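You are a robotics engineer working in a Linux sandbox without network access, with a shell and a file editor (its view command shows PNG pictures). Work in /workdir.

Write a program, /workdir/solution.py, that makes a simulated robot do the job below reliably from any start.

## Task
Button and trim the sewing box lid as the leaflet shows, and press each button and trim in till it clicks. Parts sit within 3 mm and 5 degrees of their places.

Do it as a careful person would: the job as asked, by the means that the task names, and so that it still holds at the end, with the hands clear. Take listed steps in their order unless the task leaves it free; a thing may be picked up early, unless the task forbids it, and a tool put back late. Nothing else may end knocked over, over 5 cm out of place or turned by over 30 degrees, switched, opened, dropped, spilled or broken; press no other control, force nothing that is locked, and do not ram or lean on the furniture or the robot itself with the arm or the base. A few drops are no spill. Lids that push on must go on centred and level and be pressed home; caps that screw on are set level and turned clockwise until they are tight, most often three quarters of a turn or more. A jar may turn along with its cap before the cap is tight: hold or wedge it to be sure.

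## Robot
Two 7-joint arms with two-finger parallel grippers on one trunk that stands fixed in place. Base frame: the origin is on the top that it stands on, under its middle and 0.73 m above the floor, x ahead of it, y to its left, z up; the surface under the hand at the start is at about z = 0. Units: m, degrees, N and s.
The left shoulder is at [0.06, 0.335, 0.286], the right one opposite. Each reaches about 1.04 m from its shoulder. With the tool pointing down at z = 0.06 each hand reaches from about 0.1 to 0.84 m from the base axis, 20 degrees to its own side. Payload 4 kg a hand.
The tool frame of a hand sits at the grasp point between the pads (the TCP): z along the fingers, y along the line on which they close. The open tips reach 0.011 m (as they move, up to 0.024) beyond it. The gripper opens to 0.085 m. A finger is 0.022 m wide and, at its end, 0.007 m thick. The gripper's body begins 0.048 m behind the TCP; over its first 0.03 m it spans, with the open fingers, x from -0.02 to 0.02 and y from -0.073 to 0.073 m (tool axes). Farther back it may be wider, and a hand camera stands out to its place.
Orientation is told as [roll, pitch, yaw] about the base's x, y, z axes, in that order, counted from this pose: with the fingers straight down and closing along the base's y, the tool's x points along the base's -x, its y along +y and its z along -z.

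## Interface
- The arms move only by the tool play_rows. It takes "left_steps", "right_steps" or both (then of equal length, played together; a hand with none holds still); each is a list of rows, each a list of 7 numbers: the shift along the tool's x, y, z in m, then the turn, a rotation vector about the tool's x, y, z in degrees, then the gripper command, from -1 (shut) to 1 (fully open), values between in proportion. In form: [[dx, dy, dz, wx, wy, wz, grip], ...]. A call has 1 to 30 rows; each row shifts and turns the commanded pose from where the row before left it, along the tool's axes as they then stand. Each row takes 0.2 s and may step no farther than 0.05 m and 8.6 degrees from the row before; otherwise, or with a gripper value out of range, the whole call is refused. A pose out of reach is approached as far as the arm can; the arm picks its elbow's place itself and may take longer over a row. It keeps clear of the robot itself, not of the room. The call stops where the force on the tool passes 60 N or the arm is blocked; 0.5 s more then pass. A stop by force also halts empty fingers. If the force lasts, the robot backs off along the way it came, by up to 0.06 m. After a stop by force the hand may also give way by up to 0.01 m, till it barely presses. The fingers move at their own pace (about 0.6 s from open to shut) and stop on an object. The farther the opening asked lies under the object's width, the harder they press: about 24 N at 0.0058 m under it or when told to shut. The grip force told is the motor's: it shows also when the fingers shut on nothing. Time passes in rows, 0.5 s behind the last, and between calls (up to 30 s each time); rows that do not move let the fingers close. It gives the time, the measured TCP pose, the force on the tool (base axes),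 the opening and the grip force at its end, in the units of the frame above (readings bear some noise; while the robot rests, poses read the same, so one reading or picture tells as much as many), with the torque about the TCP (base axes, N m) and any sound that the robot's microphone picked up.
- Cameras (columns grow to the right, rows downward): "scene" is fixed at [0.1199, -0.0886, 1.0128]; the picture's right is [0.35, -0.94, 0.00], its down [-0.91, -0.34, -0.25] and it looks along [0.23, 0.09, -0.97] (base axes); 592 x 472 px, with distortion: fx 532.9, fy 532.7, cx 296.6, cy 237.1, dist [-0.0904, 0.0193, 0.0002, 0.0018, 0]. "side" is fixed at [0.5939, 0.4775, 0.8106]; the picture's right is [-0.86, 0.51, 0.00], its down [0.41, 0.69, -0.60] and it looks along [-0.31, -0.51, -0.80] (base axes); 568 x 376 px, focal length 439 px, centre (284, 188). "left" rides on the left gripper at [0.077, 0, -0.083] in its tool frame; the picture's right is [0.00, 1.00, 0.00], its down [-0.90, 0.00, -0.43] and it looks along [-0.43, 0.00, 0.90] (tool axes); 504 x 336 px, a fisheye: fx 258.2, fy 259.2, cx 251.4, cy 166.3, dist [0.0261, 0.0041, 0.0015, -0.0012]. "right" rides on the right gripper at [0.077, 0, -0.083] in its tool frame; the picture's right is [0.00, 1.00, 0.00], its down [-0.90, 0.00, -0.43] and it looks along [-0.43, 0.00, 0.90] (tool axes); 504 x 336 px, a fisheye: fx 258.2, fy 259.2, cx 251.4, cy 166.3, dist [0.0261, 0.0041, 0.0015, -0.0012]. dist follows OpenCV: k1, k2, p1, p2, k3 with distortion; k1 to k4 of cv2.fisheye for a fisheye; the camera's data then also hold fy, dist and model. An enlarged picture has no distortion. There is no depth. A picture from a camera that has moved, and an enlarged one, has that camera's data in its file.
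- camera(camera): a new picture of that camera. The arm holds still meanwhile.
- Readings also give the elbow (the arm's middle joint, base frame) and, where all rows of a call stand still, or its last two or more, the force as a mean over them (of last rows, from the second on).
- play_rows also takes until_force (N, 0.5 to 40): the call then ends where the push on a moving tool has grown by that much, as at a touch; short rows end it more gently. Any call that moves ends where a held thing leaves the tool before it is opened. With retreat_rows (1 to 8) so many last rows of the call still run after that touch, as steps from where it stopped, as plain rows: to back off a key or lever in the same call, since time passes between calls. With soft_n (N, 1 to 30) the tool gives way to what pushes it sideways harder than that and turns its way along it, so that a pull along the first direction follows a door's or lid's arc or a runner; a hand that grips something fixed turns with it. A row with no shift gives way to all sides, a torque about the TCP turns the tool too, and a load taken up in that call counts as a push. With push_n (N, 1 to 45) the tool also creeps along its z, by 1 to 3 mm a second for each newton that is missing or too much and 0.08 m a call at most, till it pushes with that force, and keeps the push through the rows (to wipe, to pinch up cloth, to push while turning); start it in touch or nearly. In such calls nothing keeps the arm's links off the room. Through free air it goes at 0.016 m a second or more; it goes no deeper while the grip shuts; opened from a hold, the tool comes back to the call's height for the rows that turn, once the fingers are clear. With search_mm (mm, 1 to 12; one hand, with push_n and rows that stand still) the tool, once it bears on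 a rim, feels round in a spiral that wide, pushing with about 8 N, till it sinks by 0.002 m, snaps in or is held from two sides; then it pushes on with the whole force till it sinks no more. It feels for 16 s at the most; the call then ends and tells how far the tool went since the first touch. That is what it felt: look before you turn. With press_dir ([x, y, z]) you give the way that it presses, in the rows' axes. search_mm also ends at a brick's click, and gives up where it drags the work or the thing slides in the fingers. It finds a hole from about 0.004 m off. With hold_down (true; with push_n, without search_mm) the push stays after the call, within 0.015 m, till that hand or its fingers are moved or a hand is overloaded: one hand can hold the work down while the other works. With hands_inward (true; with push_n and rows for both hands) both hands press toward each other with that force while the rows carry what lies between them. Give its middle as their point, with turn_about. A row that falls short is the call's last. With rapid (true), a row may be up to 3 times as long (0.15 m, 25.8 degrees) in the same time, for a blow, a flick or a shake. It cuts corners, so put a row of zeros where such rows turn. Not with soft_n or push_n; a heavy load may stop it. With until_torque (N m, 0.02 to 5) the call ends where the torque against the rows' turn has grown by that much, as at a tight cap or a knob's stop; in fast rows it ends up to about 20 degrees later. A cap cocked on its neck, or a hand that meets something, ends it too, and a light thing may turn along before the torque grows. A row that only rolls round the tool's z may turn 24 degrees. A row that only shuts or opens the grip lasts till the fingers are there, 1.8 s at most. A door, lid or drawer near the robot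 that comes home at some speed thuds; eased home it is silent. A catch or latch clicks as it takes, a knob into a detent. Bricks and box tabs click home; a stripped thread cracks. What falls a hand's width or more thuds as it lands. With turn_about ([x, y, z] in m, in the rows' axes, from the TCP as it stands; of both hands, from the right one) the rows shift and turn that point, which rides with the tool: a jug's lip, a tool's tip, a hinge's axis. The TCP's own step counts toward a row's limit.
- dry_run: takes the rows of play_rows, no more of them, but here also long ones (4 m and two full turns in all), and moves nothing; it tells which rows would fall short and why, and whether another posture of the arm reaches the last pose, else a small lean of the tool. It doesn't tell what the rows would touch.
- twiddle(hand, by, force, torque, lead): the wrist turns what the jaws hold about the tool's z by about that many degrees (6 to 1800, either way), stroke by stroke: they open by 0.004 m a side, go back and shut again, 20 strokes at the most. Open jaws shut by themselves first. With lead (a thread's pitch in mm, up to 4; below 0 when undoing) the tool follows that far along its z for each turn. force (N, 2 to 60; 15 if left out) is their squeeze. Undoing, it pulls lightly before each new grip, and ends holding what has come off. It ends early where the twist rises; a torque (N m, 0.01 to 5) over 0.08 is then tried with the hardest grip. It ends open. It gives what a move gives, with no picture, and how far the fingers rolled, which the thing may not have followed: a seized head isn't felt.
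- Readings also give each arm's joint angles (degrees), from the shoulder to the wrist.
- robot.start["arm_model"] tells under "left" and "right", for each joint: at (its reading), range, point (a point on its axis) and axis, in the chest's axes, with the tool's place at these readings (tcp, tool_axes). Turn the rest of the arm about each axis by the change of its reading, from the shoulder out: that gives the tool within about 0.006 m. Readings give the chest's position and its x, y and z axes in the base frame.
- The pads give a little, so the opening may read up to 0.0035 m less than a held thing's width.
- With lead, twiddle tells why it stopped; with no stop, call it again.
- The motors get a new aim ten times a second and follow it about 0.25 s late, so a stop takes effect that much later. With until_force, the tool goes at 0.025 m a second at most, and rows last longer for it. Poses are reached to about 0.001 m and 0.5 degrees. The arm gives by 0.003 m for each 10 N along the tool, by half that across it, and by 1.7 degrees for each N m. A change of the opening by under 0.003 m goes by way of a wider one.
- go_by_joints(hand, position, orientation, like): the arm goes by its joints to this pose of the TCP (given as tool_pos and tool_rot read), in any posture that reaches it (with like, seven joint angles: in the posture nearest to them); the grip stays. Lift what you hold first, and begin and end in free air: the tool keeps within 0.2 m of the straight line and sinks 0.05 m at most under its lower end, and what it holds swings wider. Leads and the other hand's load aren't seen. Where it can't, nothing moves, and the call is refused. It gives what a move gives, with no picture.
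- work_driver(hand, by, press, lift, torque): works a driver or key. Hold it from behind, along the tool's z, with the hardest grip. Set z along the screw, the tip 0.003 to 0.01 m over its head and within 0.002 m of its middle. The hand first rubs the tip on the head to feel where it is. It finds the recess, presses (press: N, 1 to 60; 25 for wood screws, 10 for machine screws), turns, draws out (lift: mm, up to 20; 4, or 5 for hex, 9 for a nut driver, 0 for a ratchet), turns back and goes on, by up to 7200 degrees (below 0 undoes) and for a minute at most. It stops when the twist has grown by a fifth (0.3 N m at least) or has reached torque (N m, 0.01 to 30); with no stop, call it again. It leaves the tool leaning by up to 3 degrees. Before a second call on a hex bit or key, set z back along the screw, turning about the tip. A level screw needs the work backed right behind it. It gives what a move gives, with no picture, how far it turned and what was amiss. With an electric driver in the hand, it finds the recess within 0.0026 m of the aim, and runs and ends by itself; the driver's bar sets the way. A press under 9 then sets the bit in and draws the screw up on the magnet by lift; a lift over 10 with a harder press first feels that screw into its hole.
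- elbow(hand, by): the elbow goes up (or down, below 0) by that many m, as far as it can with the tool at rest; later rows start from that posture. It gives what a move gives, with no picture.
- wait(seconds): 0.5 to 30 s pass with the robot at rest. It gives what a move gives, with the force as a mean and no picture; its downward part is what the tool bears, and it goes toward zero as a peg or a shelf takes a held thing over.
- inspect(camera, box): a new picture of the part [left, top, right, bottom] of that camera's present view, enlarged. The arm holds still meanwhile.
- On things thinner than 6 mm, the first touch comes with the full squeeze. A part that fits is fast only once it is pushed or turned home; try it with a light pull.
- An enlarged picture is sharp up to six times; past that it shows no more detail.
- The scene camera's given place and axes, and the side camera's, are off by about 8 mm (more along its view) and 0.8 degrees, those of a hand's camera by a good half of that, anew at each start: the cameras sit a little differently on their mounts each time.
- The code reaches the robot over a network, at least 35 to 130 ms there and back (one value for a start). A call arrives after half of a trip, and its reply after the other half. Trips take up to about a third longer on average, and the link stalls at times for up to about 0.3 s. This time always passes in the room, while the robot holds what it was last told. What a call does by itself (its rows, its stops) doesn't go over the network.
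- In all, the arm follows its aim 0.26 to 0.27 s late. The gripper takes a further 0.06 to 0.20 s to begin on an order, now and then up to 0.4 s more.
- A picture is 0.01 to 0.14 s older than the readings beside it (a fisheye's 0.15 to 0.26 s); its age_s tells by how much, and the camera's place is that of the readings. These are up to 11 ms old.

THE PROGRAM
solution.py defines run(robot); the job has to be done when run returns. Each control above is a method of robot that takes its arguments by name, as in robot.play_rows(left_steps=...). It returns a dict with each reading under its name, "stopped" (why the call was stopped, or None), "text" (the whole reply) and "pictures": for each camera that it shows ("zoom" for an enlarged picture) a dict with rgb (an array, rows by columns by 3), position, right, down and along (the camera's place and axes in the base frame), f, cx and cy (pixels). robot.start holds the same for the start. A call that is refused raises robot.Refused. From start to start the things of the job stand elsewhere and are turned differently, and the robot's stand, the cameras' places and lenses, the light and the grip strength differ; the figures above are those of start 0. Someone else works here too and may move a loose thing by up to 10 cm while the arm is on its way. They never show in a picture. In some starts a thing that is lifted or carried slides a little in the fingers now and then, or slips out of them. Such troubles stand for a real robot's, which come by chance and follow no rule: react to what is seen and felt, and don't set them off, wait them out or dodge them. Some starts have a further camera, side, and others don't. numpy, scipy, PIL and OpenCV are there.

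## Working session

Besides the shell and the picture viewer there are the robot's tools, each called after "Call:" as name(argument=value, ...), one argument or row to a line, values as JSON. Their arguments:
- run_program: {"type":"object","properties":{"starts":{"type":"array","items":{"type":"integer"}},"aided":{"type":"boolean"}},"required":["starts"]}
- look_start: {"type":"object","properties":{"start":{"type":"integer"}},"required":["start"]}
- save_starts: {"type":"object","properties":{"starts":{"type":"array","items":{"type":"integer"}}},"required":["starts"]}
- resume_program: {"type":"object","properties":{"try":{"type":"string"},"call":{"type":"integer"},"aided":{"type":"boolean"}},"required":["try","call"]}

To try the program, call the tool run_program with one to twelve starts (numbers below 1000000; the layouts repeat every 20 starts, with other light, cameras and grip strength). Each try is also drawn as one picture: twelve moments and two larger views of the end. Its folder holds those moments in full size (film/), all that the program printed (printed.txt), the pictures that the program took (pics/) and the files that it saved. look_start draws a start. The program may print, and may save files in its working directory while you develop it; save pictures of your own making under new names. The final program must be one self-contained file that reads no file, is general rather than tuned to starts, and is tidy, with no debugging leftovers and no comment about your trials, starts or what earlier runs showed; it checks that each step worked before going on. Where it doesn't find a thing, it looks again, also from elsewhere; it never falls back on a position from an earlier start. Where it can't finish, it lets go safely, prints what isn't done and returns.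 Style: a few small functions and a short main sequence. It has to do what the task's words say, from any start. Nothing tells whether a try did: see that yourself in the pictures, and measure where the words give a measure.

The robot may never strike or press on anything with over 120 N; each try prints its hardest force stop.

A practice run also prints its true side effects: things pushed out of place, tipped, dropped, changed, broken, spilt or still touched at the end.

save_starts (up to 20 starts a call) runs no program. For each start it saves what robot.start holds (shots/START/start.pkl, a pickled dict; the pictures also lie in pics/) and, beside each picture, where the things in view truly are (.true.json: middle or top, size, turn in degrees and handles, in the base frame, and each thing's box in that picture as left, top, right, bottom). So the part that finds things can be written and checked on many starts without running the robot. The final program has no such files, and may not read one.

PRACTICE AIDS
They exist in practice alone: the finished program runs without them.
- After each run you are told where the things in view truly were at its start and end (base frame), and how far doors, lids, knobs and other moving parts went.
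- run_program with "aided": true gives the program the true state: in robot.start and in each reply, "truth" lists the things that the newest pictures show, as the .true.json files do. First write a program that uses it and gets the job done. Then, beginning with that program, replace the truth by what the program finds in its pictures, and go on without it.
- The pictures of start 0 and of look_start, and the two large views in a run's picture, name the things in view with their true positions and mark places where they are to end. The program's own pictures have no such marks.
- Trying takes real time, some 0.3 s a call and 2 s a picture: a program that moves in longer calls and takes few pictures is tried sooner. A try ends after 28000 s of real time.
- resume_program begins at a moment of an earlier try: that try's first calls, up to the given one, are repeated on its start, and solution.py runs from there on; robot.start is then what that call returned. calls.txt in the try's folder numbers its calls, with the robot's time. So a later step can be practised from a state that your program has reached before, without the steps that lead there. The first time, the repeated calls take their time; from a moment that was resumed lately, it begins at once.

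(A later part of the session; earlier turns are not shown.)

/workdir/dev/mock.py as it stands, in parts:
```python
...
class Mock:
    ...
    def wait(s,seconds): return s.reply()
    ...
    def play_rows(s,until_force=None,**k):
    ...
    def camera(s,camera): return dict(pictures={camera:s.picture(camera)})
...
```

```bash
cd /workdir; cat src/h_*.py
```

```text
# ---------------------------------------------------------------- handling parts

MAX_LEAN = 22  # the most that a part may lean in the fingers when it is put in
LYING = 58  # the lean of a button that lies on its rim and the tip of its pin


def lean_of(hold):
    return angle(hold[:3, 2], Z)


def trim_holds(kind):
    ways = [(roll, 0, deep) for roll in range(0, 360, 90) for deep in (True, False)]
    ways += [(0, pitch, True) for pitch in (-19, -10, 10, 19)]
    for (roll, pitch, deep), spin, along in itertools.product(ways, (0, 180), range(-50, 51, 10)):
        width, height = kind.size[[2, 1] if roll % 180 else [1, 2]]
        depth = height / 2 - (2 + abs(pitch) / 7) * MM if deep else 4.5 * MM - height / 2
        middle = shift(TIP * Z) @ turn(Y * pitch) @ shift([along * MM, 0, -depth])
        cost = (2.5 + abs(abs(along) - 40) / 80 if roll else abs(along) / 25) + abs(pitch) / 8 + 2 * (not deep)
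        yield cost, middle @ turn(Z * spin) @ turn(X * roll) @ shift(Z * kind.size[2] / 2), width


def head_holds(kind):
    ways = [*itertools.product(range(-120, 121, 10), (4, 2.5)), (0, -1.5)]
    for (lean, depth), aside, spin in itertools.product(ways, (0, -6, 6), range(0, 360, 15)):
        hold = shift([aside * MM, 0, TIP - depth * MM]) @ turn(Y * lean) @ turn(Z * spin) @ shift(5 * MM * Z)
        yield abs(lean) / 50 + 2 * (abs(lean) > MAX_LEAN) + (4 - depth) / 4 + abs(aside) / 10, hold, kind.size[1]


def pin_holds(kind):
    for lean, depth, aside, spin in itertools.product(range(-90, 91, 10), (10, 8, 6, 4), (0, -6, 6), range(0, 360, 15)):
        hold = shift([aside * MM, 0, TIP - depth * MM]) @ turn(Y * lean) @ turn(Z * spin) @ DOWN @ shift(-kind.tips[0])
        if 2 * MM < apply(inv(hold), FINGERTIP)[:, 2].min() < 9 * MM:
            yield 2.5 + abs(lean) / 45 + abs(10 - abs(lean) / 20 - depth) / 5 + abs(aside) / 10, hold, 4 * MM


def holds(kind):
    """Ways to hold a part: (cost, its pose in the tool frame, its width between the fingers)."""
    return [*head_holds(kind), *pin_holds(kind)] if kind.is_button else trim_holds(kind)


def above(pose):
    """Where the hand waits before it goes down to the pose."""
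    way = Z - pose[:3, 2]
    return shift(way / way[2] * max(95 * MM - pose[2, 3], 35 * MM)) @ pose


def hazard(bench, ground, pose, opening):
    """A cost for having the hand down at the pose; infinite where it does not fit."""
    def nears_lid(margin):
        return (fingers[:, 2] - lid_heights(bench.seats, apply(inv(bench.lid), fingers), margin)).min() < 0.5 * MM

    fingers, body = apply(pose, finger_points(opening)), apply(pose, HAND_BODY)
    if nears_lid(0.5 * MM) or body[:, 2].min() < 15 * MM:
        return np.inf
    free = clearance(np.vstack([fingers, body, apply(above(pose), HAND_BODY)]), bench.obstacles)
    if free < 6 * MM:
        return np.inf
    return nears_lid(3 * MM) + max(0, 1.5 - free / (20 * MM)) + ground.risk(np.vstack([fingers, body]))


def upright(pose):
    return shift(pose[:3, 3]) @ turn(Z * yaw_of(-pose[:, 0])) @ DOWN


def lookout(pose):
    """Where the hand's camera sees the seat past the part that is to go in at the pose."""
    return shift(42 * MM * Z) @ pose @ shift(25 * MM * Y)


def placings(bench, arm, kind, hold):
    """(seat, tool pose) for the open seats that the arm reaches with a part held so."""
    for seat, spin in itertools.product(bench.open_seats(), range(0, 360, 90 if kind.is_button else 180)):
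        pose = bench.lid @ seat.pose @ turn(Z * spin) @ inv(hold)
        waiting = lookout(pose)
        if seat.kind is kind and arm.effort(pose, waiting, upright(pose)) < np.inf and arm.room(waiting) > 0:
            yield seat, pose


def grasps(bench, kind, part, ground):
    """(cost, arm, tool pose, the part's width, opening) for the ways to pick the part up."""
    caution = 1 + min(bench.misses_at(part), 3)
    for (cost, hold, width), gap in itertools.product(holds(kind), (9 * MM, 5 * MM)):
        pose = part @ inv(hold)
        if angle(pose[:3, 2], -Z) > 56:
            continue
        cost += caution * hazard(bench, ground, pose, width + gap) + 3 * MM / gap + angle(pose[:3, 2], -Z) / 80
        for arm in bench.arms if cost < np.inf else ():
            effort = arm.effort(pose, above(pose)) / 400 + 0.5 * arm.is_parked
            if effort < np.inf:
                useless = lean_of(hold) < MAX_LEAN and not any(placings(bench, arm, kind, hold))
                yield cost + effort + 4 * useless, arm, pose, width, width + gap


def fresh_tries(bench, part, options):
    """A few cheap options (cost, arm, pose, ...) that are unlike the misses so far; each is noted as a miss."""
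    def likeness(pose, other):
        return np.exp(-(norm((pose - other)[:3, 3]) / (25 * MM)) ** 2 - (norm(rotvec(inv(other) @ pose)) / 40) ** 2)

    options = cheapest_first(options)
    for _ in options[:8]:
        _, arm, pose, *rest = min(options, key=lambda o: o[0] + sum(likeness(o[2], miss) for _, miss in bench.misses))
        bench.misses.append((part, pose))
        bench.other(arm).park()
        yield arm, pose, *rest


def follow(arms, kind, pose):
    """How well the part matches near the pose where it is thought to be, and its pose there."""
    middle = kind.middle(pose)
    outlines = [Outline(arm.zoom(middle, kind.size[0] / 2 + 20 * MM), kind, middle) for arm in arms]
    return refine(outlines, pose, (4, 3, 3, 2, 1.5, 1, 0.7, 0.5, 0.5))


def grip(arm, kind, part, width):
    arm.jaws(0)
    if abs(arm.width - width) > 3.5 * MM:
        arm.jaws(max(arm.width, width) + 6 * MM)
        raise Setback(f"the fingers did not get the {kind.name}")
    arm.kind, arm.hold = kind, inv(arm.pose) @ part
    arm.hold[1, 3] -= kind.middle(arm.hold)[1]


def let_go(arm, gap):
    arm.jaws(arm.width + gap)
    arm.kind = None


def pick(bench, kind, part, ground):
    """Picks up the part; returns the arm that holds it, or None if no hand fits round it."""
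    for arm, pose, width, opening in fresh_tries(bench, part, grasps(bench, kind, part, ground)):
        arm.jaws(opening)
        with suppress(Blocked):
            arm.travel(above(pose))
            arm.check_reach(pose)
            match, seen = follow([arm], kind, part)
            off = angle(kind.middle(seen) - arm.eye, kind.middle(part) - arm.eye)
            if match < kind.least_match / 2 or off > (1 if kind.is_button else 2):
                raise Setback(f"the {kind.name} is not where it was")
            arm.settle(pose, step=2.5 * MM, until_force=4)
            if norm((arm.pose - pose)[:3, 3]) > 3 * MM:
                raise Setback(f"the fingers met something on their way to the {kind.name}")
            grip(arm, kind, part, width)
            arm.rise()
            bench.misses.pop()
            return arm
    return None


def drags(bench, kind, part, ground):
    """(cost, arm, the part's new pose, tool pose) for drawing it into the open under the shut fingertips."""
    spine = kind.middle(part) + np.outer(np.unique(np.linspace(*kind.tips[[0, -1], 0], 5)), part[:3, 0])
    crest = spine + Z * (apply(part, kind.body)[:, 2].max() - spine[:, 2].max())
    core, margin = ((spine[:, None] * [1, 1, 0] + rings([(r, 5)], 12)).reshape(-1, 3) for r in (5, 25))
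    shares, square = np.linspace(0, 1, 5), yaw_of(bench.lid[:, 0])
    for azimuth in range(0, 360, 15):
        way = (40 * MM + kind.size[0] / 5) * heading(square + azimuth)
        cost = sum(ground.risk(core + way * share) for share in shares) + ground.risk(margin + way) / 2
        cost += 1 - unit(way) @ unit((part - bench.lid)[:3, 3])
        for spot, aside, yaw in itertools.product(crest, (0, -6 * MM, 6 * MM), range(0, 360, 90)):
            start = shift(spot + TIP * Z) @ turn(Z * (square + yaw)) @ DOWN @ shift(aside * X)
            risk = np.mean([hazard(bench, ground, shift(way * share) @ start, 0) for share in shares[::2]])
            for arm in bench.arms if risk < np.inf else ():
                effort = arm.effort(start, above(start), shift(way) @ start) / 400 + 0.5 * arm.is_parked
                yield (cost + risk + effort + abs(aside) / (20 * MM)) / 2, arm, shift(way) @ part, start


def drag(bench, kind, part, ground):
    """Draws a part out of a tight place with a light press; returns where it should then be."""
    for arm, goal, start in fresh_tries(bench, part, drags(bench, kind, part, ground)):
        arm.jaws(0)
        with suppress(Blocked):
            arm.travel(above(start))
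            arm.check_reach(start)
            arm.settle(shift(-3 * MM * Z) @ start, step=2.5 * MM, until_force=2)
            arm.line(goal @ inv(part) @ arm.pose, step=2 * MM, push_n=3)
            arm.rise()
            return kind.middle(goal)
    bench.misses.append((part, part))
    raise Setback(f"the {kind.name} cannot be reached")


def resting_places(bench, arm, area, ground):
    """(cost, tool pose) for ways to lay the held part down with room to take it up again from behind."""
    kind, hold = arm.kind, arm.hold
    attitude = DOWN @ turn(-Y * np.clip(lean_of(hold) - LYING, -45, 45) * np.copysign(kind.is_button, hold[0, 2]))
    lowest = apply(attitude, np.vstack([finger_points(arm.width), apply(hold, kind.extremes)]))[:, 2].min()
    attitude = shift([*-kind.middle(attitude @ hold)[:2], 0.7 * MM - lowest]) @ attitude
    margin = rings([(r, r / 4) for r in range(0, 71, 10)], 24)
    for spot, yaw in itertools.product(area + grid(range(-75, 76, 25), range(-100, 101, 25), [0]), range(0, 360, 30)):
        pose = flat(*spot[:2], yaw) @ attitude
        again = (shift(spot + 14 * MM * Z) @ turn(Z * (yaw_of((pose @ hold)[:, 2]) + 180)) @ DOWN
                 @ turn(Y * 45) @ shift(-21 * MM * Z))
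        effort = arm.effort(pose, above(pose), again, above(again)) / 400
        if effort < np.inf:
            under = apply(pose @ hold, np.linspace(kind.tips[0], kind.tips[-1], 3)) * [1, 1, 0]
            crowding = ground.risk((under[:, None] + margin).reshape(-1, 3))
            crowding += max(0, 1.5 - clearance(apply(again, -WRIST * Z[None]), bench.obstacles) / 0.15)
            yield effort + crowding + sum(hazard(bench, ground, p, 32 * MM) for p in (pose, again)), pose


def lay_down(bench, arm):
    """Lays the held part on bare table, a button so that it can be taken by its head; returns where."""
    options = []
    for aside in (-0.08, 0.08, -0.24):
        area = np.array([bench.lid[0, 3] / 2, aside * arm.mirror[1, 1], 0])
        picture = arm.look(area, 0.17, distances=(0.38, 0.44))
        options += resting_places(bench, arm, area, Ground(picture, area)) if picture else []
        if any(cost < 1.6 for cost, _ in options):
            break
    for _, pose in cheapest_first(options)[:30]:
        with suppress(Blocked):
            arm.travel(above(pose))
            arm.check_reach(pose)
            arm.settle(pose, step=2.5 * MM, until_force=3)
            let_go(arm, 9 * MM)
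            arm.line(above(pose), step=8 * MM)
            return apply(pose, TIP * Z)
    raise Setback("there is no bare place on the table")


def back(pose):
    return pose @ shift(-70 * MM * Z)


def meetings(bench, giver, taker):
    """(cost, the giver's pose, the taker's hold, the part's width) for the ways to pass the part on."""
    kind = giver.kind
    straight = [(cost + 4 * (not any(placings(bench, taker, kind, hold))), hold, width)
                for cost, hold, width in holds(kind)
                if lean_of(hold) < 1 and (kind.is_button or abs((inv(hold) - inv(giver.hold))[0, 3]) > 37 * MM)]
    for lean, roll in itertools.product((45, 90), range(0, 360, 90)):
        give = shift([0.39, 0, 0.22]) @ turn(-X * lean * giver.mirror[1, 1]) @ DOWN @ turn(Z * roll) @ shift(-TIP * Z)
        for cost, hold, width in straight:
            take = give @ giver.hold @ inv(hold)
            cost += (giver.effort(give, back(give)) + taker.effort(take, back(take))) / 400
            cost += 2 * kind.is_button * abs(take[:, 1] @ give[:, 1])  # crossed jaws set a button straight
            yield cost + angle(take[:3, 2], give[:3, 2] * [1, -1, 1]) / 20, give, hold, width


def hand_over(bench, giver):
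    """Passes a part that is held the wrong way round to the other hand, which it returns."""
    kind, taker = giver.kind, bench.other(giver)
    _, give, hold, width = min(meetings(bench, giver, taker), key=lambda meeting: meeting[0])
    giver.travel(back(give))
    taker.jaws(width + 12 * MM)
    taker.travel(back(give @ giver.hold @ inv(hold)))
    giver.settle(give)
    expected = giver.pose @ giver.hold
    _, part = follow([giver, taker], kind, expected)
    if kind.is_button:
        part = shift(kind.middle(part) - kind.middle(expected)) @ expected
    if taker.settle(part @ inv(hold), step=3 * MM, until_force=4):
        taker.line(back(taker.pose))
        raise Setback("the hands touched")
    try:
        grip(taker, kind, part, width)
        let_go(giver, 14 * MM)
    finally:
        for arm in (giver, taker):
            arm.line(back(arm.pose), step=10 * MM)
    giver.park()
    return taker


def push_in(arm, pose):
    """Lowers the held part toward its seated pose, feeling round for the holes if need be; tells if it went in."""
    def is_in():
        return -3 * MM < (arm.pose - pose)[2, 3] < pin * (1 if "snap" in arm.sounds else 0.7)

    pin, arm.sounds = arm.kind.tips[0, 2], ""
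    arm.settle(shift((pin + 9 * MM) * Z) @ pose, step=4 * MM, until_force=4)
    short = 7 * MM if arm.kind.is_button else -6 * MM  # the fingers stay out of the pad's dimples
    arm.line(shift(short * Z) @ pose, step=1.2 * MM, until_force=7)
    if not is_in():
        arm.play([[0] * 6] * 2, push_n=8, search_mm=6, press_dir=(-pose[2, :3]).tolist())
    return is_in()


def insert(bench, arm):
    """Sets the held part's pins into the holes of an open seat, lets go and returns that seat."""
    def cost(placing):
        seat, pose = placing
        return tried.count(seat) + arm.effort(pose) / 2000 + norm(pose[:3, 3] - apply(other.mirror, SHOULDER))

    other, tried = bench.other(arm), []
    for attempt in range(3):
        if attempt:
            arm.rise()
            bench.measure_lid(other)
            other.park()
        for seat, pose in sorted(placings(bench, arm, arm.kind, arm.hold), key=cost)[:1]:
            tried.append(seat)
            arm.travel(lookout(pose))
            if (bench.sees_hole(arm, seat) or attempt) and push_in(arm, pose):
                let_go(arm, 9 * MM if arm.pose[2, 3] - TIP > PAD[2] else 4.5 * MM)
                arm.line(arm.pose @ shift(-26 * MM * Z), step=6 * MM)
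                return seat
    raise Setback(f"the {arm.kind.name} does not go in")


def press_home(bench, arm, seat):
    """Presses on the part over each pin with shut fingers, till it has clicked and sits at its depth."""
    ridge = np.linspace(*apply(bench.lid, seat.holes[[0, -1]]), 11) + (seat.kind.size[2] + TIP) * Z
    tops = [shift(point - arm.pose[:3, 3]) @ upright(arm.pose) for point in ridge]
    tops = [top for top in tops if arm.effort(top) < np.inf] or [tops[5]]
    arm.jaws(0)
    for force in (8, 20):
        proud = 0
        for top in (tops[0], tops[-1])[:len(seat.holes)]:
            arm.settle(shift(14 * MM * Z) @ top)
            arm.line(shift(-9 * MM * Z) @ top, step=1 * MM, until_force=force)
            proud = max(proud, abs((arm.pose - top)[2, 3]))
            arm.line(shift(14 * MM * Z) @ top)
        if proud > 4 * MM or proud < 2 * MM and "snap" in arm.sounds:
            break
    arm.rise()
    if proud > 1 * MM and "snap" not in arm.sounds:
        raise Setback(f"the {seat.kind.name} has not clicked home")
    seat.done = True


def go_over(bench, seat):
    """Brings an empty hand over the seat and returns that arm."""
    _, hold, _ = cheapest_first(holds(seat.kind))[0]
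    options = [(arm.effort(pose), arm, pose) for arm in bench.arms
               for target, pose in placings(bench, arm, seat.kind, hold) if target is seat]
    for _, arm, pose in cheapest_first(options):
        with suppress(Blocked):
            bench.other(arm).park()
            arm.travel(above(pose))
            arm.sounds = ""
            return arm
    raise Setback(f"the {seat.kind.name} cannot be reached")


def free_hands(bench):
    """Lifts the hands clear and lays down what they hold, if need be right where they are."""
    for arm in bench.arms:
        with suppress(Setback):
            arm.rise()
    for arm in bench.arms:
        with suppress(Setback):
            if arm.kind:
                bench.other(arm).park()
                lay_down(bench, arm)
        with suppress(Setback):
            if arm.kind:
                arm.line(shift(-Z * arm.pose[2, 3]) @ arm.pose, step=4 * MM, until_force=3)
                let_go(arm, 9 * MM)
        arm.rise()
```

```bash
cd /workdir
ls runs | tail -12; cat dev/pm.py; for s in 111 115 118; do echo == $s; uniq -c runs/024*_$s/printed.txt | head -50; wc -l runs/024*_$s/calls.txt; ls runs/024*_$s/pics | wc -l; done
```

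```text
023_start108
023_start109
024_start110
024_start111
024_start112
024_start113
024_start114
024_start115
024_start116
024_start117
024_start118
024_start119
# python3 dev/pm.py RUN lo hi [cols h]: montage of pics/ of an unrecorded run
import sys,glob,cv2,numpy as np
run,lo,hi=sys.argv[1],int(sys.argv[2]),int(sys.argv[3]); cols=int(sys.argv[4]) if len(sys.argv)>4 else 10; h=int(sys.argv[5]) if len(sys.argv)>5 else 110
F=[f for f in sorted(glob.glob(f'/workdir/runs/{run}/pics/*_zoom.png'),key=lambda f:int(f.split('/')[-1].split('_')[0])) if lo<=int(f.split('/')[-1].split('_')[0])<=hi]
I=[cv2.putText(cv2.resize(cv2.imread(f),(h,h),interpolation=cv2.INTER_AREA),f.split('/')[-1].split('_')[0],(2,12),0,.45,(0,0,255)) for f in F]
I+=[I[0]*0]*(-len(I)%cols); cv2.imwrite('/workdir/dev/a.png',np.vstack([np.hstack(I[i:i+cols]) for i in range(0,len(I),cols)]))
== 111
0
== 115
0
== 118
0uniq: 'runs/024*_111/printed.txt': No such file or directory
wc: 'runs/024*_111/calls.txt': No such file or directory
ls: cannot access 'runs/024*_111/pics': No such file or directory
uniq: 'runs/024*_115/printed.txt': No such file or directory
wc: 'runs/024*_115/calls.txt': No such file or directory
ls: cannot access 'runs/024*_115/pics': No such file or directory
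uniq: 'runs/024*_118/printed.txt': No such file or directory
wc: 'runs/024*_118/calls.txt': No such file or directory
ls: cannot access 'runs/024*_118/pics': No such file or directory
```

```bash
cd /workdir; for s in 111 115 118; do echo == $s; uniq -c runs/024_start$s/printed.txt | cut -c1-150 | head -40; wc -l runs/024_start$s/calls.txt; ls runs/024_start$s/pics | wc -l; done
```

```text
== 111
      1 Looking again: the yellow button slipped out of the fingers.
      1 Looking again: there is no yellow button at that place.
      1 Looking again: what lies there is no loose yellow button.
      1 Looking again: there is no yellow button at that place.
      3 Looking again: what lies there is no loose yellow button.
      1 Looking again: there is no yellow button at that place.
     16 Looking again: what lies there is no loose yellow button.
      1 Looking again: there is no yellow button at that place.
      1 Stopped: no further yellow button could be fitted.
      1 Not done: yellow button, cream button, cream button, cream button, cream button, long trim, long trim, short trim, short trim.
916 runs/024_start111/calls.txt
600
== 115
      1 Looking again: the fingers did not get the yellow button.
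      1 Looking again: the fingers met something on their way to the yellow button.
      2 Looking again: the yellow button cannot be reached.
      3 Looking again: the fingers met something on their way to the yellow button.
      1 Looking again: the yellow button cannot be reached.
      1 Looking again: there is no yellow button at that place.
      2 Looking again: the fingers met something on their way to the yellow button.
      1 Looking again: the yellow button cannot be reached.
      1 Looking again: there is no yellow button at that place.
      3 Looking again: the fingers met something on their way to the yellow button.
      1 Looking again: the yellow button cannot be reached.
      1 Looking again: the fingers met something on their way to the yellow button.
      1 Looking again: the yellow button cannot be reached.
      2 Looking again: the fingers met something on their way to the yellow button.
      1 Looking again: the yellow button cannot be reached.
      1 Looking again: there is no yellow button at that place.
      2 Looking again: the fingers met something on their way to the yellow button.
      1 Stopped: no further yellow button could be fitted.
      1 Not done: yellow button, cream button, cream button, cream button, cream button, long trim, long trim, short trim, short trim.
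794 runs/024_start115/calls.txt
410
== 118
      1 Looking again: the short trim slipped out of the fingers.
     24 Looking again: there is no short trim at that place.
      1 Stopped: no further short trim could be fitted.
      1 Not done: short trim, short trim.
919 runs/024_start118/calls.txt
530
```

View /workdir/runs/024_start115/film.png

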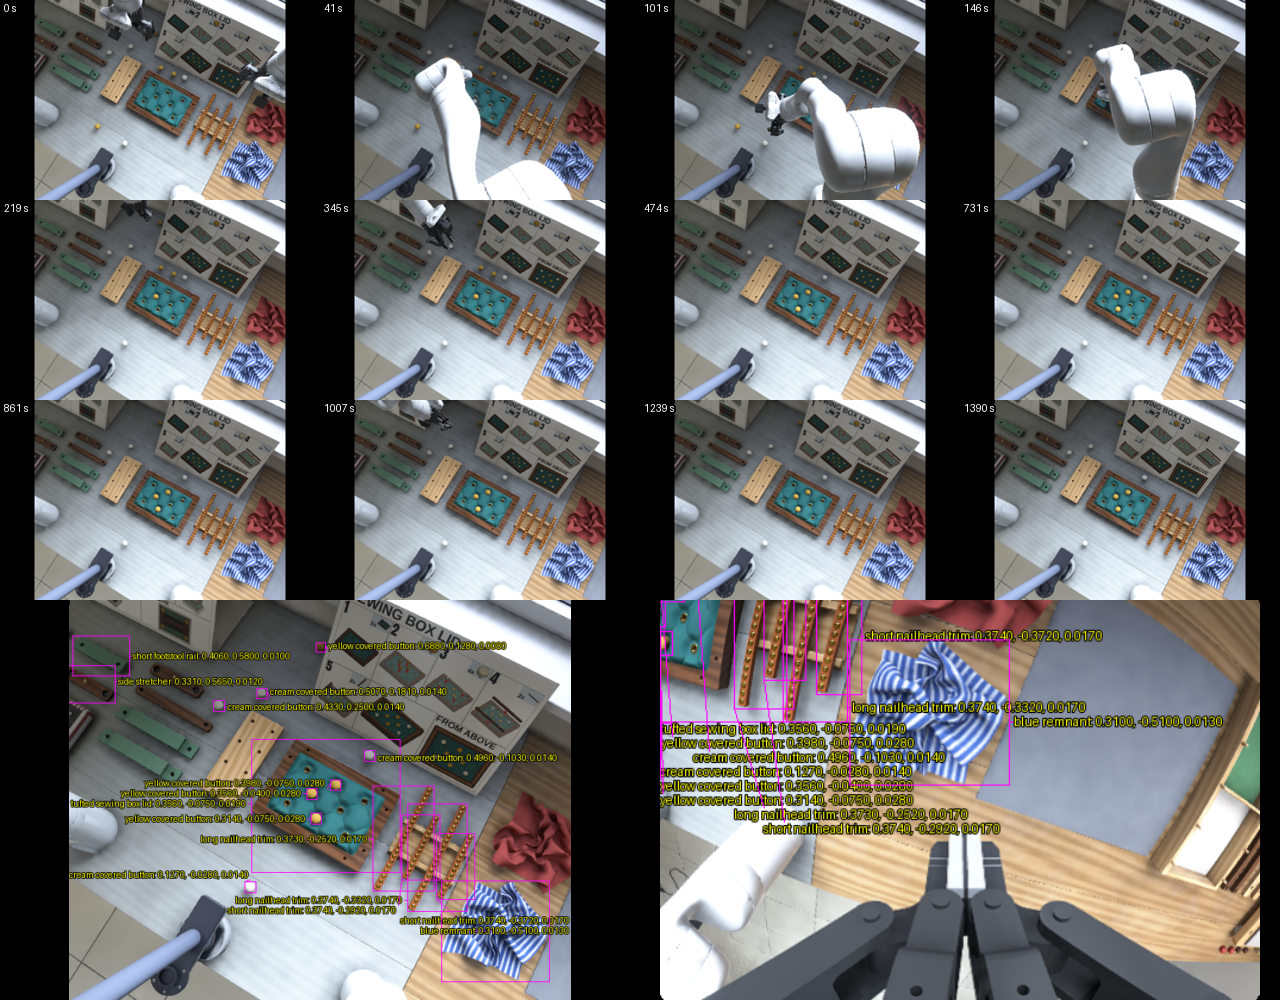

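```bash
cd /workdir; head -3 runs/024_start115/calls.txt | cut -c1-300; grep -n -i -E "stop|force" runs/024_start115/calls.txt | cut -c1-220 | head -30
```

```text
1 1.1 s wait
2 1.1 s camera
3 2.2 s wait
```

```bash
cd /workdir; ls runs/024_start115/ runs/024_start115/film; ls runs/024_start115/pics | grep png | tr '\n' ' ' | cut -c1-1500; ls shots; cat shots/15/pics/*scene*.true.json 2>/dev/null | head -c 300
```

```text
runs/024_start115/:
calls.txt
film
film.png
pics
printed.txt
solution.py

runs/024_start115/film:
00_0s.png
01_41s.png
02_101s.png
03_146s.png
04_219s.png
05_345s.png
06_474s.png
07_731s.png
08_861s.png
09_1007s.png
10_1239s.png
11_1390s.png
000_left.png 000_right.png 000_scene.png 000_side.png 002_left.png 004_right.png 005_scene.png 012_zoom.png 015_zoom.png 019_zoom.png 022_zoom.png 026_zoom.png 030_zoom.png 033_zoom.png 039_zoom.png 042_zoom.png 046_zoom.png 050_zoom.png 053_zoom.png 056_zoom.png 060_zoom.png 062_zoom.png 063_zoom.png 064_zoom.png 068_zoom.png 070_zoom.png 074_zoom.png 078_zoom.png 084_zoom.png 093_zoom.png 114_zoom.png 116_zoom.png 119_zoom.png 122_zoom.png 128_zoom.png 141_zoom.png 146_zoom.png 149_zoom.png 151_zoom.png 155_zoom.png 159_zoom.png 180_zoom.png 189_zoom.png 194_zoom.png 198_zoom.png 200_zoom.png 204_zoom.png 207_zoom.png 212_zoom.png 216_zoom.png 219_zoom.png 222_zoom.png 225_zoom.png 228_zoom.png 234_zoom.png 243_zoom.png 261_zoom.png 263_zoom.png 264_zoom.png 265_zoom.png 269_zoom.png 271_zoom.png 274_zoom.png 277_zoom.png 283_zoom.png 289_zoom.png 306_zoom.png 309_zoom.png 313_zoom.png 316_zoom.png 339_zoom.png 344_zoom.png 347_zoom.png 349_zoom.png 353_zoom.png 356_zoom.png 362_zoom.png 369_zoom.png 371_zoom.png 372_zoom.png 373_zoom.png 378_zoom.png 380_zoom.png 384_zoom.png 387_zoom.png 397_zoom.png 405_zoom.png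 410_zoom.png 414_zoom.png 416_zoom.png 420_zoom.png 423_zoom.png 433_zoom.png 438_zoom.png 440_zoom.png 444_zoom.png 447_zoom.png 451_zoom.png 455_zoom.png 460_zoom.png 462_zoom.png 463_zoom.png 464_zoom.png 468_zoom.png 470_zoom.png 473_zoom.png 477_zoom.png 489_zoom.png 491_zoom.png 492_zoom.png 493_zoom.png 496_zoom.png 498_zoom.png 502_zoom.png 505_zoom.png 5
0
1
10
11
12
13
14
15
16
17
18
19
2
3
4
5
6
7
8
9
{"time_s": 0.0, "things": [{"name": "tufted sewing box lid", "centre": [0.356, -0.075, 0.019], "size": [0.26, 0.19, 0.037], "yaw": -90.0, "tilt": 0, "foot_top_z": [0.0, 0.037], "box": [223, 176, 388, 310]}, {"name": "cream covered button", "centre": [0.433, 0.25, 0.014], "size": [0.022, 0.022, 0.027
```

```bash
cd /workdir; awk '$1>=143 && $1<=215 {printf "%s:%s:%s ", $1,$2,substr($4,1,4)}' runs/024_start115/calls.txt; echo; python3 dev/pm.py 024_start115 143 215 6 210
```

```text
143:253.9:go_b 144:254.6:play 145:256.1:go_b 146:256.9:play 147:258.3:go_b 148:259.1:play 149:260.8:go_b 150:260.9:dry_ 151:261.9:wait 152:262.0:insp 153:263.3:play 154:264.5:play 155:265.7:play 156:268.3:go_b 157:273.4:go_b 158:276.8:go_b 159:277.8:wait 160:277.9:insp 161:281.5:go_b 162:284.5:go_b 163:285.7:go_b 164:286.8:wait 165:286.8:insp 166:289.3:go_b 167:290.4:wait 168:290.4:insp 169:291.5:wait 170:291.6:insp 171:294.2:go_b 172:297.7:go_b 173:298.8:wait 174:298.8:insp 175:301.8:go_b 176:302.9:wait 177:302.9:insp 178:310.2:go_b 179:313.7:go_b 180:314.8:wait 181:314.8:insp 182:318.5:go_b 183:321.9:go_b 184:322.9:wait 185:323.0:insp 186:324.8:go_b 187:325.8:wait 188:326.1:insp 189:327.2:wait 190:327.2:insp 191:329.1:go_b 192:330.1:wait 193:330.2:insp 194:333.1:go_b 195:334.2:wait 196:334.2:insp 197:344.9:play 198:347.9:go_b 199:348.0:dry_ 200:349.0:wait 201:349.1:insp 202:354.7:play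 203:355.9:play 204:357.0:play 205:358.0:play 206:360.4:play 207:362.1:go_b 208:363.1:wait 209:363.2:insp 210:365.8:play 211:366.9:play 212:368.1:play 213:369.3:play 214:373.1:play 215:374.3:play 
```

View /workdir/dev/a.png

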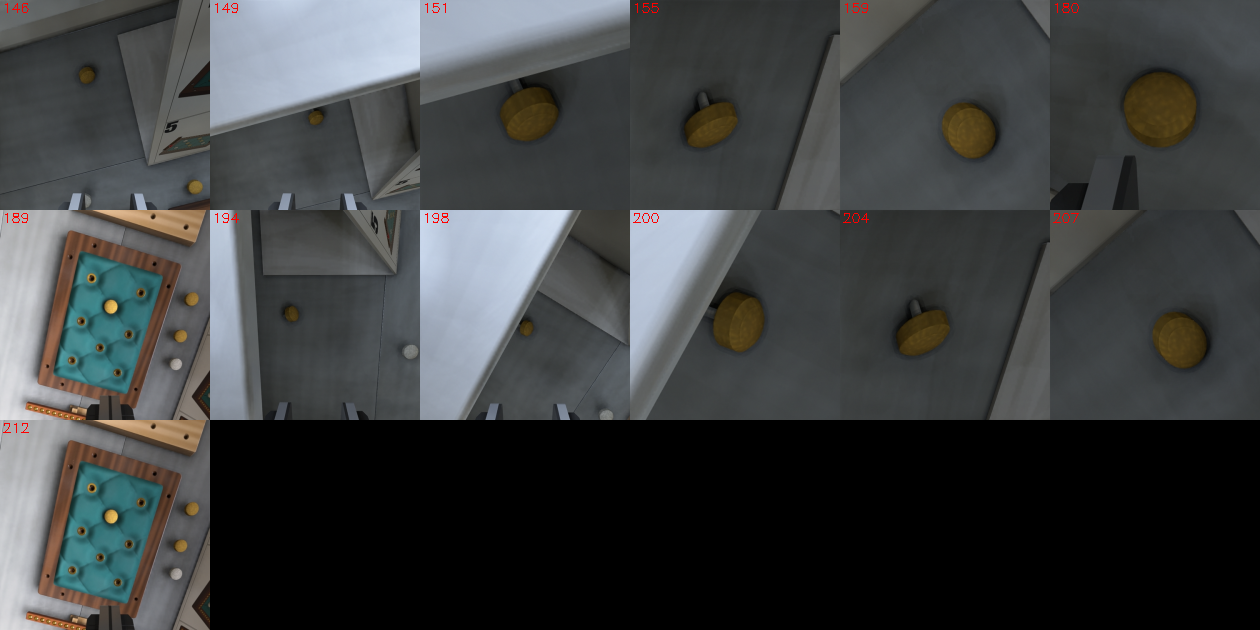

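```bash
cd /workdir; awk '$1>=112 && $1<=162 {printf "%s:%s:%s ", $1,$2,substr($4,1,4)}' runs/024_start115/calls.txt; echo; python3 dev/pm.py 024_start115 110 149 4 300; for n in 114 116 128 146 149 194 198; do cat runs/024_start115/pics/${n}_zoom.json | tr -d ' \n' | cut -c1-330; echo; done
```

```text
112:201.0:play 113:203.3:go_b 114:207.0:go_b 115:210.5:go_b 116:211.6:wait 117:211.6:insp 118:215.2:go_b 119:218.9:go_b 120:220.0:wait 121:220.0:insp 122:221.4:go_b 123:222.4:wait 124:222.5:insp 125:223.6:wait 126:223.6:insp 127:225.9:go_b 128:227.8:go_b 129:228.9:wait 130:228.9:insp 131:231.9:go_b 132:233.0:wait 133:233.0:insp 134:238.2:play 135:244.8:go_b 136:245.6:play 137:247.2:go_b 138:247.9:play 139:249.4:go_b 140:250.2:play 141:251.6:go_b 142:252.4:play 143:253.9:go_b 144:254.6:play 145:256.1:go_b 146:256.9:play 147:258.3:go_b 148:259.1:play 149:260.8:go_b 150:260.9:dry_ 151:261.9:wait 152:262.0:insp 153:263.3:play 154:264.5:play 155:265.7:play 156:268.3:go_b 157:273.4:go_b 158:276.8:go_b 159:277.8:wait 160:277.9:insp 161:281.5:go_b 162:284.5:go_b 
{"position":[0.6197,0.1171,0.3252],"right":[-0.2601,-0.9656,0.002],"down":[-0.9414,0.254,0.2219],"along":[-0.2148,0.0559,-0.975],"f":496.9,"cx":258.1,"cy":400.6,"age_s":0.196}

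{"position":[0.6197,0.1171,0.3251],"right":[-0.26,-0.9656,0.0019],"down":[-0.9414,0.254,0.2221],"along":[-0.2149,0.056,-0.975],"f":1880.2,"cx":269.8,"cy":704.5,"age_s":0.219}

{"position":[0.5625,0.2189,0.1473],"right":[0.8675,0.4974,0.0061],"down":[0.3462,-0.6126,0.7105],"along":[0.3572,-0.6143,-0.7037],"f":1405.6,"cx":259.8,"cy":318.5,"age_s":0.211}

{"position":[0.6196,0.1154,0.3246],"right":[-0.2585,-0.966,0.0018],"down":[-0.9411,0.2523,0.2252],"along":[-0.218,0.0565,-0.9744],"f":496.9,"cx":258.1,"cy":400.6,"age_s":0.199}

{"position":[0.6825,0.1264,0.3251],"right":[-0.2584,-0.966,0.0017],"down":[-0.9412,0.2521,0.2248],"along":[-0.2175,0.0565,-0.9744],"f":496.9,"cx":258.1,"cy":400.6,"age_s":0.205}

{"position":[0.6491,0.1497,0.3261],"right":[-1.0,0.0002,0.0014],"down":[0.0005,0.9751,0.2217],"along":[-0.0013,0.2217,-0.9751],"f":491.7,"cx":255.4,"cy":398.0,"age_s":0.212}

{"position":[0.6836,0.1283,0.3255],"right":[-0.8676,-0.4972,0.0018],"down":[-0.484,0.8454,0.226],"along":[-0.1139,0.1952,-0.9742],"f":496.9,"cx":258.1,"cy":400.6,"age_s":0.208}
```

View /workdir/dev/a.png

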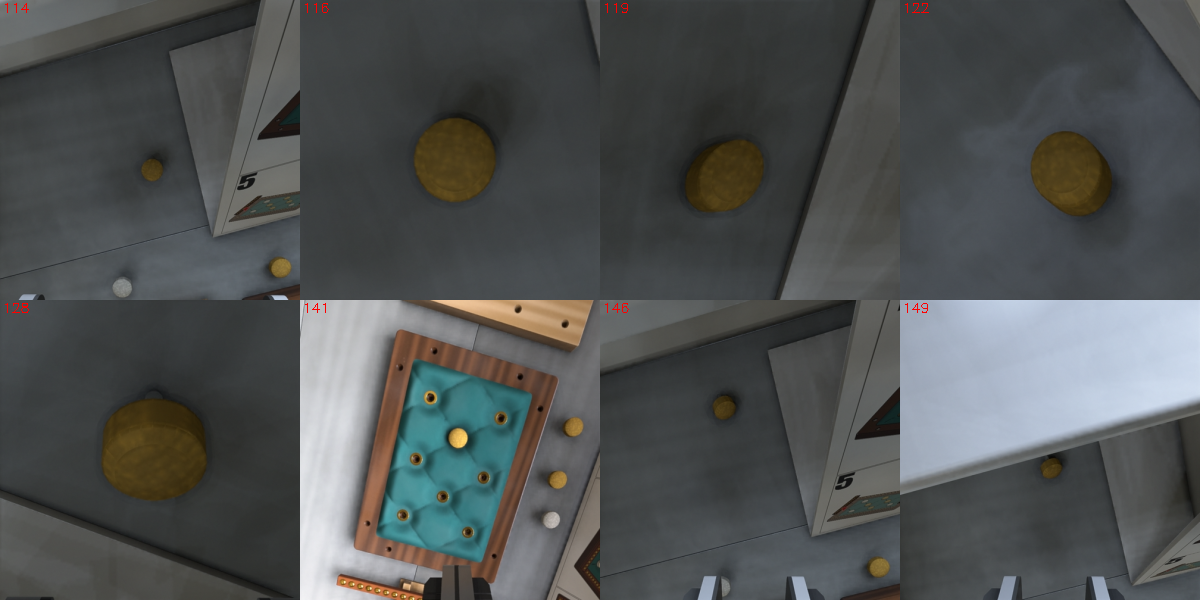

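```bash
cd /workdir; awk '$1>=88 && $1<=117 {printf "%s:%s:%s ", $1,$2,substr($4,1,4)}' runs/024_start115/calls.txt; echo; cat dev/rec.py; cat dev/build.sh; cat dev/res.py; cat dev/env.py
```

```text
88:154.7:play 89:156.3:play 90:161.4:go_b 91:164.7:go_b 92:165.8:wait 93:165.8:insp 94:166.9:wait 95:167.0:insp 96:168.3:go_b 97:169.3:wait 98:169.4:insp 99:171.9:go_b 100:172.9:wait 101:173.0:insp 102:180.2:play 103:187.3:go_b 104:187.4:dry_ 105:188.4:wait 106:188.5:insp 107:194.3:play 108:195.5:play 109:196.7:play 110:197.6:play 111:198.6:play 112:201.0:play 113:203.3:go_b 114:207.0:go_b 115:210.5:go_b 116:211.6:wait 117:211.6:insp 


# ---- development recorder
import pickle, time, sys, traceback
np.set_printoptions(suppress=True,precision=1,linewidth=200)
LOG=[]; TRACE=open('trace.txt','w',buffering=1); R=None; BENCH=None
NAMES={YELLOW:'yellow covered button',CREAM:'cream covered button',LONG:'long nailhead trim',SHORT:'short nailhead trim'}
def say(*a): print(f'[{R.n} {R.last.get("time_s",0):.0f}s]',*a,file=TRACE)
class Rec:
    def __init__(s,r): s._r=r; s.start=r.start; s.Refused=r.Refused; s.truth=r.start.get('truth'); s.last=r.start; s.n=0
    def __getattr__(s,name):
        def f(**k):
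            s.n+=1
            try: out=getattr(s._r,name)(**k)
            except s.Refused as e:
                say('   REFUSED',name,str(e)[:40],np.array(k.get('position',0))*1000,np.array(k.get('orientation',0)),k.get('hand')); raise
            if 'left_tool_pos' in out: s.last=out
            if out.get('truth'): s.truth=out['truth']
            h='left' if 'left_steps' in k or k.get('hand')=='left' else 'right'
            if out.get('stopped') or out.get('heard'): say('   ',h,'stop:',str(out.get('stopped')).replace('the force on the tool changed by as much','force').replace('stopped ','')[:34],'| heard',out.get('heard'),np.array(out[h+'_tool_pos'])*1000,'F',out[h+'_ft_force'],'w',out[h+'_gripper_width'])
            if name=='dry_run' and 'every row is in reach' not in out['text']: say('   dry:',out['text'][:200])
            if 'search_mm' in k: say('   search:',out['stopped'])
            for key,p in (out.get('pictures') or {}).items():
                fr=sys._getframe(1); stack=[]
                while fr and len(stack)<14: stack.append(fr.f_code.co_name); fr=fr.f_back
                d=dict(p); d['png']=cv2.imencode('.png',d.pop('rgb'))[1]
                d.update(cam=k['camera'],tag='',call=s.n,stack=stack,truth=out.get('truth'),state={a:b for a,b in s.last.items() if a not in('pictures','truth','text','arm_model')})
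                if BENCH:
                    cam=BENCH.scene if k['camera']=='scene' else BENCH.arms[k['camera']=='right'].camera
                    d['pose']=cam.view.pose.copy(); d['held']=[(a.name,a.kind.name,a.hold.copy()) for a in BENCH.arms if a.kind]; d['lid']=BENCH.lid; d['done']=[q.done for q in BENCH.seats]; d['obstacles']=list(BENCH.obstacles)
                LOG.append(d)
            return out
        return f
def against(kind,pose):
    c=apply(pose,Z*(.5 if kind.is_button else -.5)*MM); s=f'{c*1000} tilt {angle(pose[:3,2],-Z):.1f}'
    T=[t for t in R.truth or [] if t['name']==NAMES[kind]]
    if T:
        t=min(T,key=lambda t:norm(c-t['centre'])); s+=f' err {(c-t["centre"])*1000} true tilt {t["tilt"]}'
    return s
def short(p): return f'{p[:3,3]*1000} lean {angle(p[:3,2],-Z):.0f} yaw {yaw_of(-p[:,0]):.0f}'
def trace(owner,name,show):
    g=owner[name] if isinstance(owner,dict) else getattr(owner,name)
    def w(*a,**k):
        try: r=g(*a,**k)
        except Setback as e:
            say(name,'SETBACK',e); raise
        try: s=show(r,*a)
        except Exception as e: s='trace Error '+repr(e)
        if str(s): say(name,s)
        return r
    if isinstance(owner,dict): owner[name]=w
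    else: setattr(owner,name,w)
G=globals()
trace(G,'fit_part',lambda r,p,k,s:f'{k.name} n{len(p)} match {r[0]:.2f} '+against(k,r[1]))
trace(G,'follow',lambda r,arms,k,p,*_:f'match {r[0]:.2f} moved(tool) {(inv(arms[0].pose)@(r[1]-p))[:3,3]*1000} by {angle(r[1][:3,2],p[:3,2]):.1f} '+against(k,r[1]))
trace(G,'drag',lambda r,b,k,p,g:f'SETBACK way {(r-k.middle(p))*1000} lid-frame {(inv(b.lid)[:3,:3]@(r-k.middle(p)))*1000}')
trace(G,'pick',lambda r,*a:r and f'{r.name} w {r.width*1000:.1f} lean in hand {lean_of(r.hold):.0f} at {r.hold[:3,3]*1000} '+short(r.pose))
trace(G,'push_in',lambda r,arm,p:f'{r} off {(arm.pose-p)[:3,3]*1000} {arm.sounds}')
trace(Bench,'sees_hole',lambda r,*a:r)
trace(Bench,'examine',lambda r,*a:'')
trace(G,'lay_down',lambda r,*a:r*1000)
trace(G,'hand_over',lambda r,*a:f'{r.name} w {r.width*1000:.1f} at {r.hold[:3,3]*1000}')
trace(G,'insert',lambda r,b,arm,*a:f'{r.pose[:2,3]*1000} '+short(arm.pose))
trace(G,'press_home',lambda r,b,arm,s:f'DONE {s.kind.name} {arm.sounds}')
trace(Bench,'survey',lambda r,b,k:f'{k.name} {[(p[:2]*1000).astype(int).tolist() for p in r]}')
trace(Bench,'measure_lid',lambda r,b,*a:f'{b.lid[:2,3]*1000} {yaw_of(b.lid[:,0]):.2f}')
trace(Bench,'seek_leaflet',lambda r,b:[(np.array([-q[3]*1000,yaw_of(q)])) for q in b.obstacles[len(TRUNK)] if q[0]<-.5 or q[1]>.9])
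_init=Bench.__init__
def init(self,*a):
    global BENCH
    _init(self,*a); BENCH=self
Bench.__init__=init
_run=run
def run(robot):
    global R
    R=Rec(robot)
    try: (G.get('main') or _run)(R)
    except Exception: say(traceback.format_exc()); print(traceback.format_exc()[-100:])
    finally: say('END cpu',time.process_time()); pickle.dump(LOG,open('log.pkl','wb'))

_t=Arm.travel
def _travel(arm,pose):
    try: _t(arm,pose)
    except Blocked as e:
        say('travel SETBACK',e,arm.name,short(arm.pose),'->',short(pose),arm.room(arm.pose),arm.room(pose),arm.joints,arm.posture(pose),[f.name for f in traceback.extract_stack()[-5:-1]]); raise
Arm.travel=_travel
#!/bin/bash
# dev/build.sh [extra files]: src + recorder (+ extras) -> solution.py
cd /workdir; cat src/*.py dev/rec.py "$@" > solution.py; python3 -m py_compile solution.py && wc -l solution.py
# python3 dev/res.py RUN:CALL ... -> dev/_res.py : resumes with the Bench state of that moment and fits one part
exec(open('/workdir/dev/env.py').read())
import base64
S={}
for a in sys.argv[1:]:
    run,call=a.split(':'); ALL=pickle.load(open(f'/workdir/runs/{run}/log.pkl','rb')); L=[d for d in ALL if d['call']<=int(call)]
    d=L[-1]; st=dict(lid=d['lid'].tolist(),done=d['done'],obstacles=[o.tolist() for o in d['obstacles']])
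    for n in ('left','right'):
        e=[q for q in ALL if q['cam']==n][-1]; arm=Arm.__new__(Arm); arm.name=n; arm.kind=None; arm.sounds=''; arm.read(dict(e['state'],stopped=None)); st[n]=(inv(arm.pose)@e['pose']).tolist()
    st['scene']=[q for q in L if q['cam']=='scene'][-1]['pose'].tolist()
    c=pickle.load(open(f'/workdir/dev/cases/{run}_{call}.pkl','rb')); st['place']=c['sighting'][:3,3].tolist()
    t=d['state']['time_s']; S[t]=st
    print(a,[l.split()[0] for l in open(f'/workdir/runs/{run}/calls.txt') if abs(float(l.split()[1])-t)<.3 and 'inspect' in l])
open('/workdir/dev/_res.py','w').write(f'''
STATES={S!r}
def main(r):
    steps=leaflet_steps(); b=Bench(r,sum(steps,[])); st=STATES[min(STATES,key=lambda t:abs(t-r.last['time_s']))]
    b.lid=np.array(st['lid']); b.obstacles[:]=map(np.array,st['obstacles']); b.scene.view.pose=np.array(st['scene'])
    for a in b.arms: a.mount=np.array(st[a.name]); a.opening=a.width
    for s,f in zip(b.seats,st['done']): s.done=f
    kind=b.open_seats()[0].kind; place=np.array(st['place'])
    for _ in range(5):
        try: fit(b,kind,place); break
        except Setback as e: say('fit SETBACK',e); free_hands(b); place=[apply(a.pose,TIP*Z) for a in b.arms if not a.is_parked][0]
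''')
import sys, glob; sys.path.insert(0,'/workdir/dev')
for _f in sorted(glob.glob('/workdir/src/*.py')): exec(compile(open(_f).read(),_f,'exec'))
from data import *; from mont import mont
import truth as TR
np.set_printoptions(suppress=True,precision=2,linewidth=200)
def layout(run): return int(run.split('start')[-1])%20
def true_lid(run):
    t=[t for t in TR.things(layout(run)) if 'box lid' in t['name']][0]
    return flat(*t['centre'][:2],t['yaw'])
def bgr(a): return np.ascontiguousarray(a[...,::-1])
def tool(st,n):
    p=shift(st[n+'_tool_pos']); p[:3,:3]=Rotation.from_euler('xyz',st[n+'_tool_rot'],degrees=True).as_matrix(); return p@DOWN
import os
CAL=pickle.load(open('/workdir/dev/cal.pkl','rb')) if os.path.exists('/workdir/dev/cal.pkl') else {}
def pic(run,d):
    p=Picture(d)
    if 'pose' in d: p.pose=d['pose']
    elif (run,d['cam']) in CAL: p.pose=tool(d['state'],d['cam'])@CAL[run,d['cam']]
    return p
KIND={'yellow covered button':YELLOW,'cream covered button':CREAM,'long nailhead trim':LONG,'short nailhead trim':SHORT}
```

```bash
cd /workdir; cat > solution.py <<'E'
import cv2, numpy as np
def run(r):
    I=[]
    def shot(tag):
        o=r.camera(camera='left'); I.append(o['pictures']['left']['rgb'][...,::-1]); w=r.wait(seconds=.5)
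        print(tag,w['left_tool_pos'],w['left_tool_rot'],w['left_gripper_width'],[(t['centre'],t['tilt']) for t in o['truth'] if 'yellow' in t['name']])
    shot('down')
    r.play_rows(left_steps=[[0]*6+[-1]]); shot('shut')
    cv2.imwrite('x.png',np.hstack(I))
E
```

```text
(no output)
```

Call:
resume_program(
  try="024_start115",
  call=109,
  aided=true,
)

```text
start 115: the program ran to its end; ended at 200 s after 5 calls; force stops 0; side effects: none; picture: runs/025_start115/film.png
truly, at the start (base frame, m): tufted sewing box lid middle [0.356, -0.075, 0.019], turned -90.0 degrees; cream covered button middle [0.433, 0.25, 0.014], turned 43.0 degrees; yellow covered button middle [0.488, -0.054, 0.014], turned 56.0 degrees; cream covered button middle [0.496, -0.103, 0.014], turned -75.0 degrees; cream covered button middle [0.127, -0.028, 0.014], turned -3.0 degrees; yellow covered button middle [0.62, 0.117, 0.014], turned -162.0 degrees; cream covered button middle [0.507, 0.181, 0.014], turned 46.0 degrees; yellow covered button middle [0.128, 0.108, 0.014], turned 157.0 degrees; yellow covered button middle [0.485, 0.009, 0.014], turned -24.0 degrees; long nailhead trim middle [0.373, -0.252, 0.017], turned 0.0 degrees; long nailhead trim middle [0.374, -0.332, 0.017], turned 0.0 degrees; short nailhead trim middle [0.374, -0.292, 0.017], turned -90.0 degrees; short nailhead trim middle [0.374, -0.372, 0.017], turned -90.0 degrees; button block middle [0.356, 0.135, 0.01], turned -90.0 degrees; trim rest middle [0.374, -0.312, 0.008], turned -90.0 degrees; tufted lid leaflet middle [0.631, -0.138, 0.133], turned -90.0 degrees
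truly, at the end (base frame, m): tufted sewing box lid middle [0.356, -0.075, 0.019], turned -90.0 degrees; cream covered button middle [0.433, 0.25, 0.014], turned 43.0 degrees; yellow covered button middle [0.488, -0.054, 0.014], turned 56.0 degrees; cream covered button middle [0.496, -0.103, 0.014], turned -75.0 degrees; cream covered button middle [0.127, -0.028, 0.014], turned -3.0 degrees; yellow covered button middle [0.688, 0.128, 0.008], turned -161.0 degrees; cream covered button middle [0.507, 0.181, 0.014], turned 46.0 degrees; yellow covered button middle [0.356, -0.04, 0.028], turned 148.0 degrees; yellow covered button middle [0.485, 0.009, 0.014], turned -24.0 degrees; long nailhead trim middle [0.373, -0.252, 0.017], turned 0.0 degrees; long nailhead trim middle [0.374, -0.332, 0.017], turned 0.0 degrees; short nailhead trim middle [0.374, -0.292, 0.017], turned -90.0 degrees; short nailhead trim middle [0.374, -0.372, 0.017], turned -90.0 degrees; button block middle [0.356, 0.135, 0.01], turned -90.0 degrees; tufted lid leaflet middle [0.631, -0.138, 0.133], turned -90.0 degrees; blue remnant middle [0.31, -0.51, 0.013], its own corners [[0.208, -0.428, 0.005], [0.234, -0.591, 0.001], [0.364, -0.601, 0.001], [0.371, -0.431, 0.001]], 38% lying open
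down [0.616, 0.1232, 0.0382] [0.3, -20.3, -60.2] 0.0306 [([0.488, -0.054, 0.014], 0), ([0.688, 0.128, 0.008], 57), ([0.356, -0.04, 0.028], 0), ([0.485, 0.009, 0.014], 0)]
shut [0.6161, 0.1232, 0.0382] [0.3, -20.3, -60.2] 0.0002 [([0.488, -0.054, 0.014], 0), ([0.688, 0.128, 0.008], 57), ([0.356, -0.04, 0.028], 0), ([0.485, 0.009, 0.014], 0)]
```

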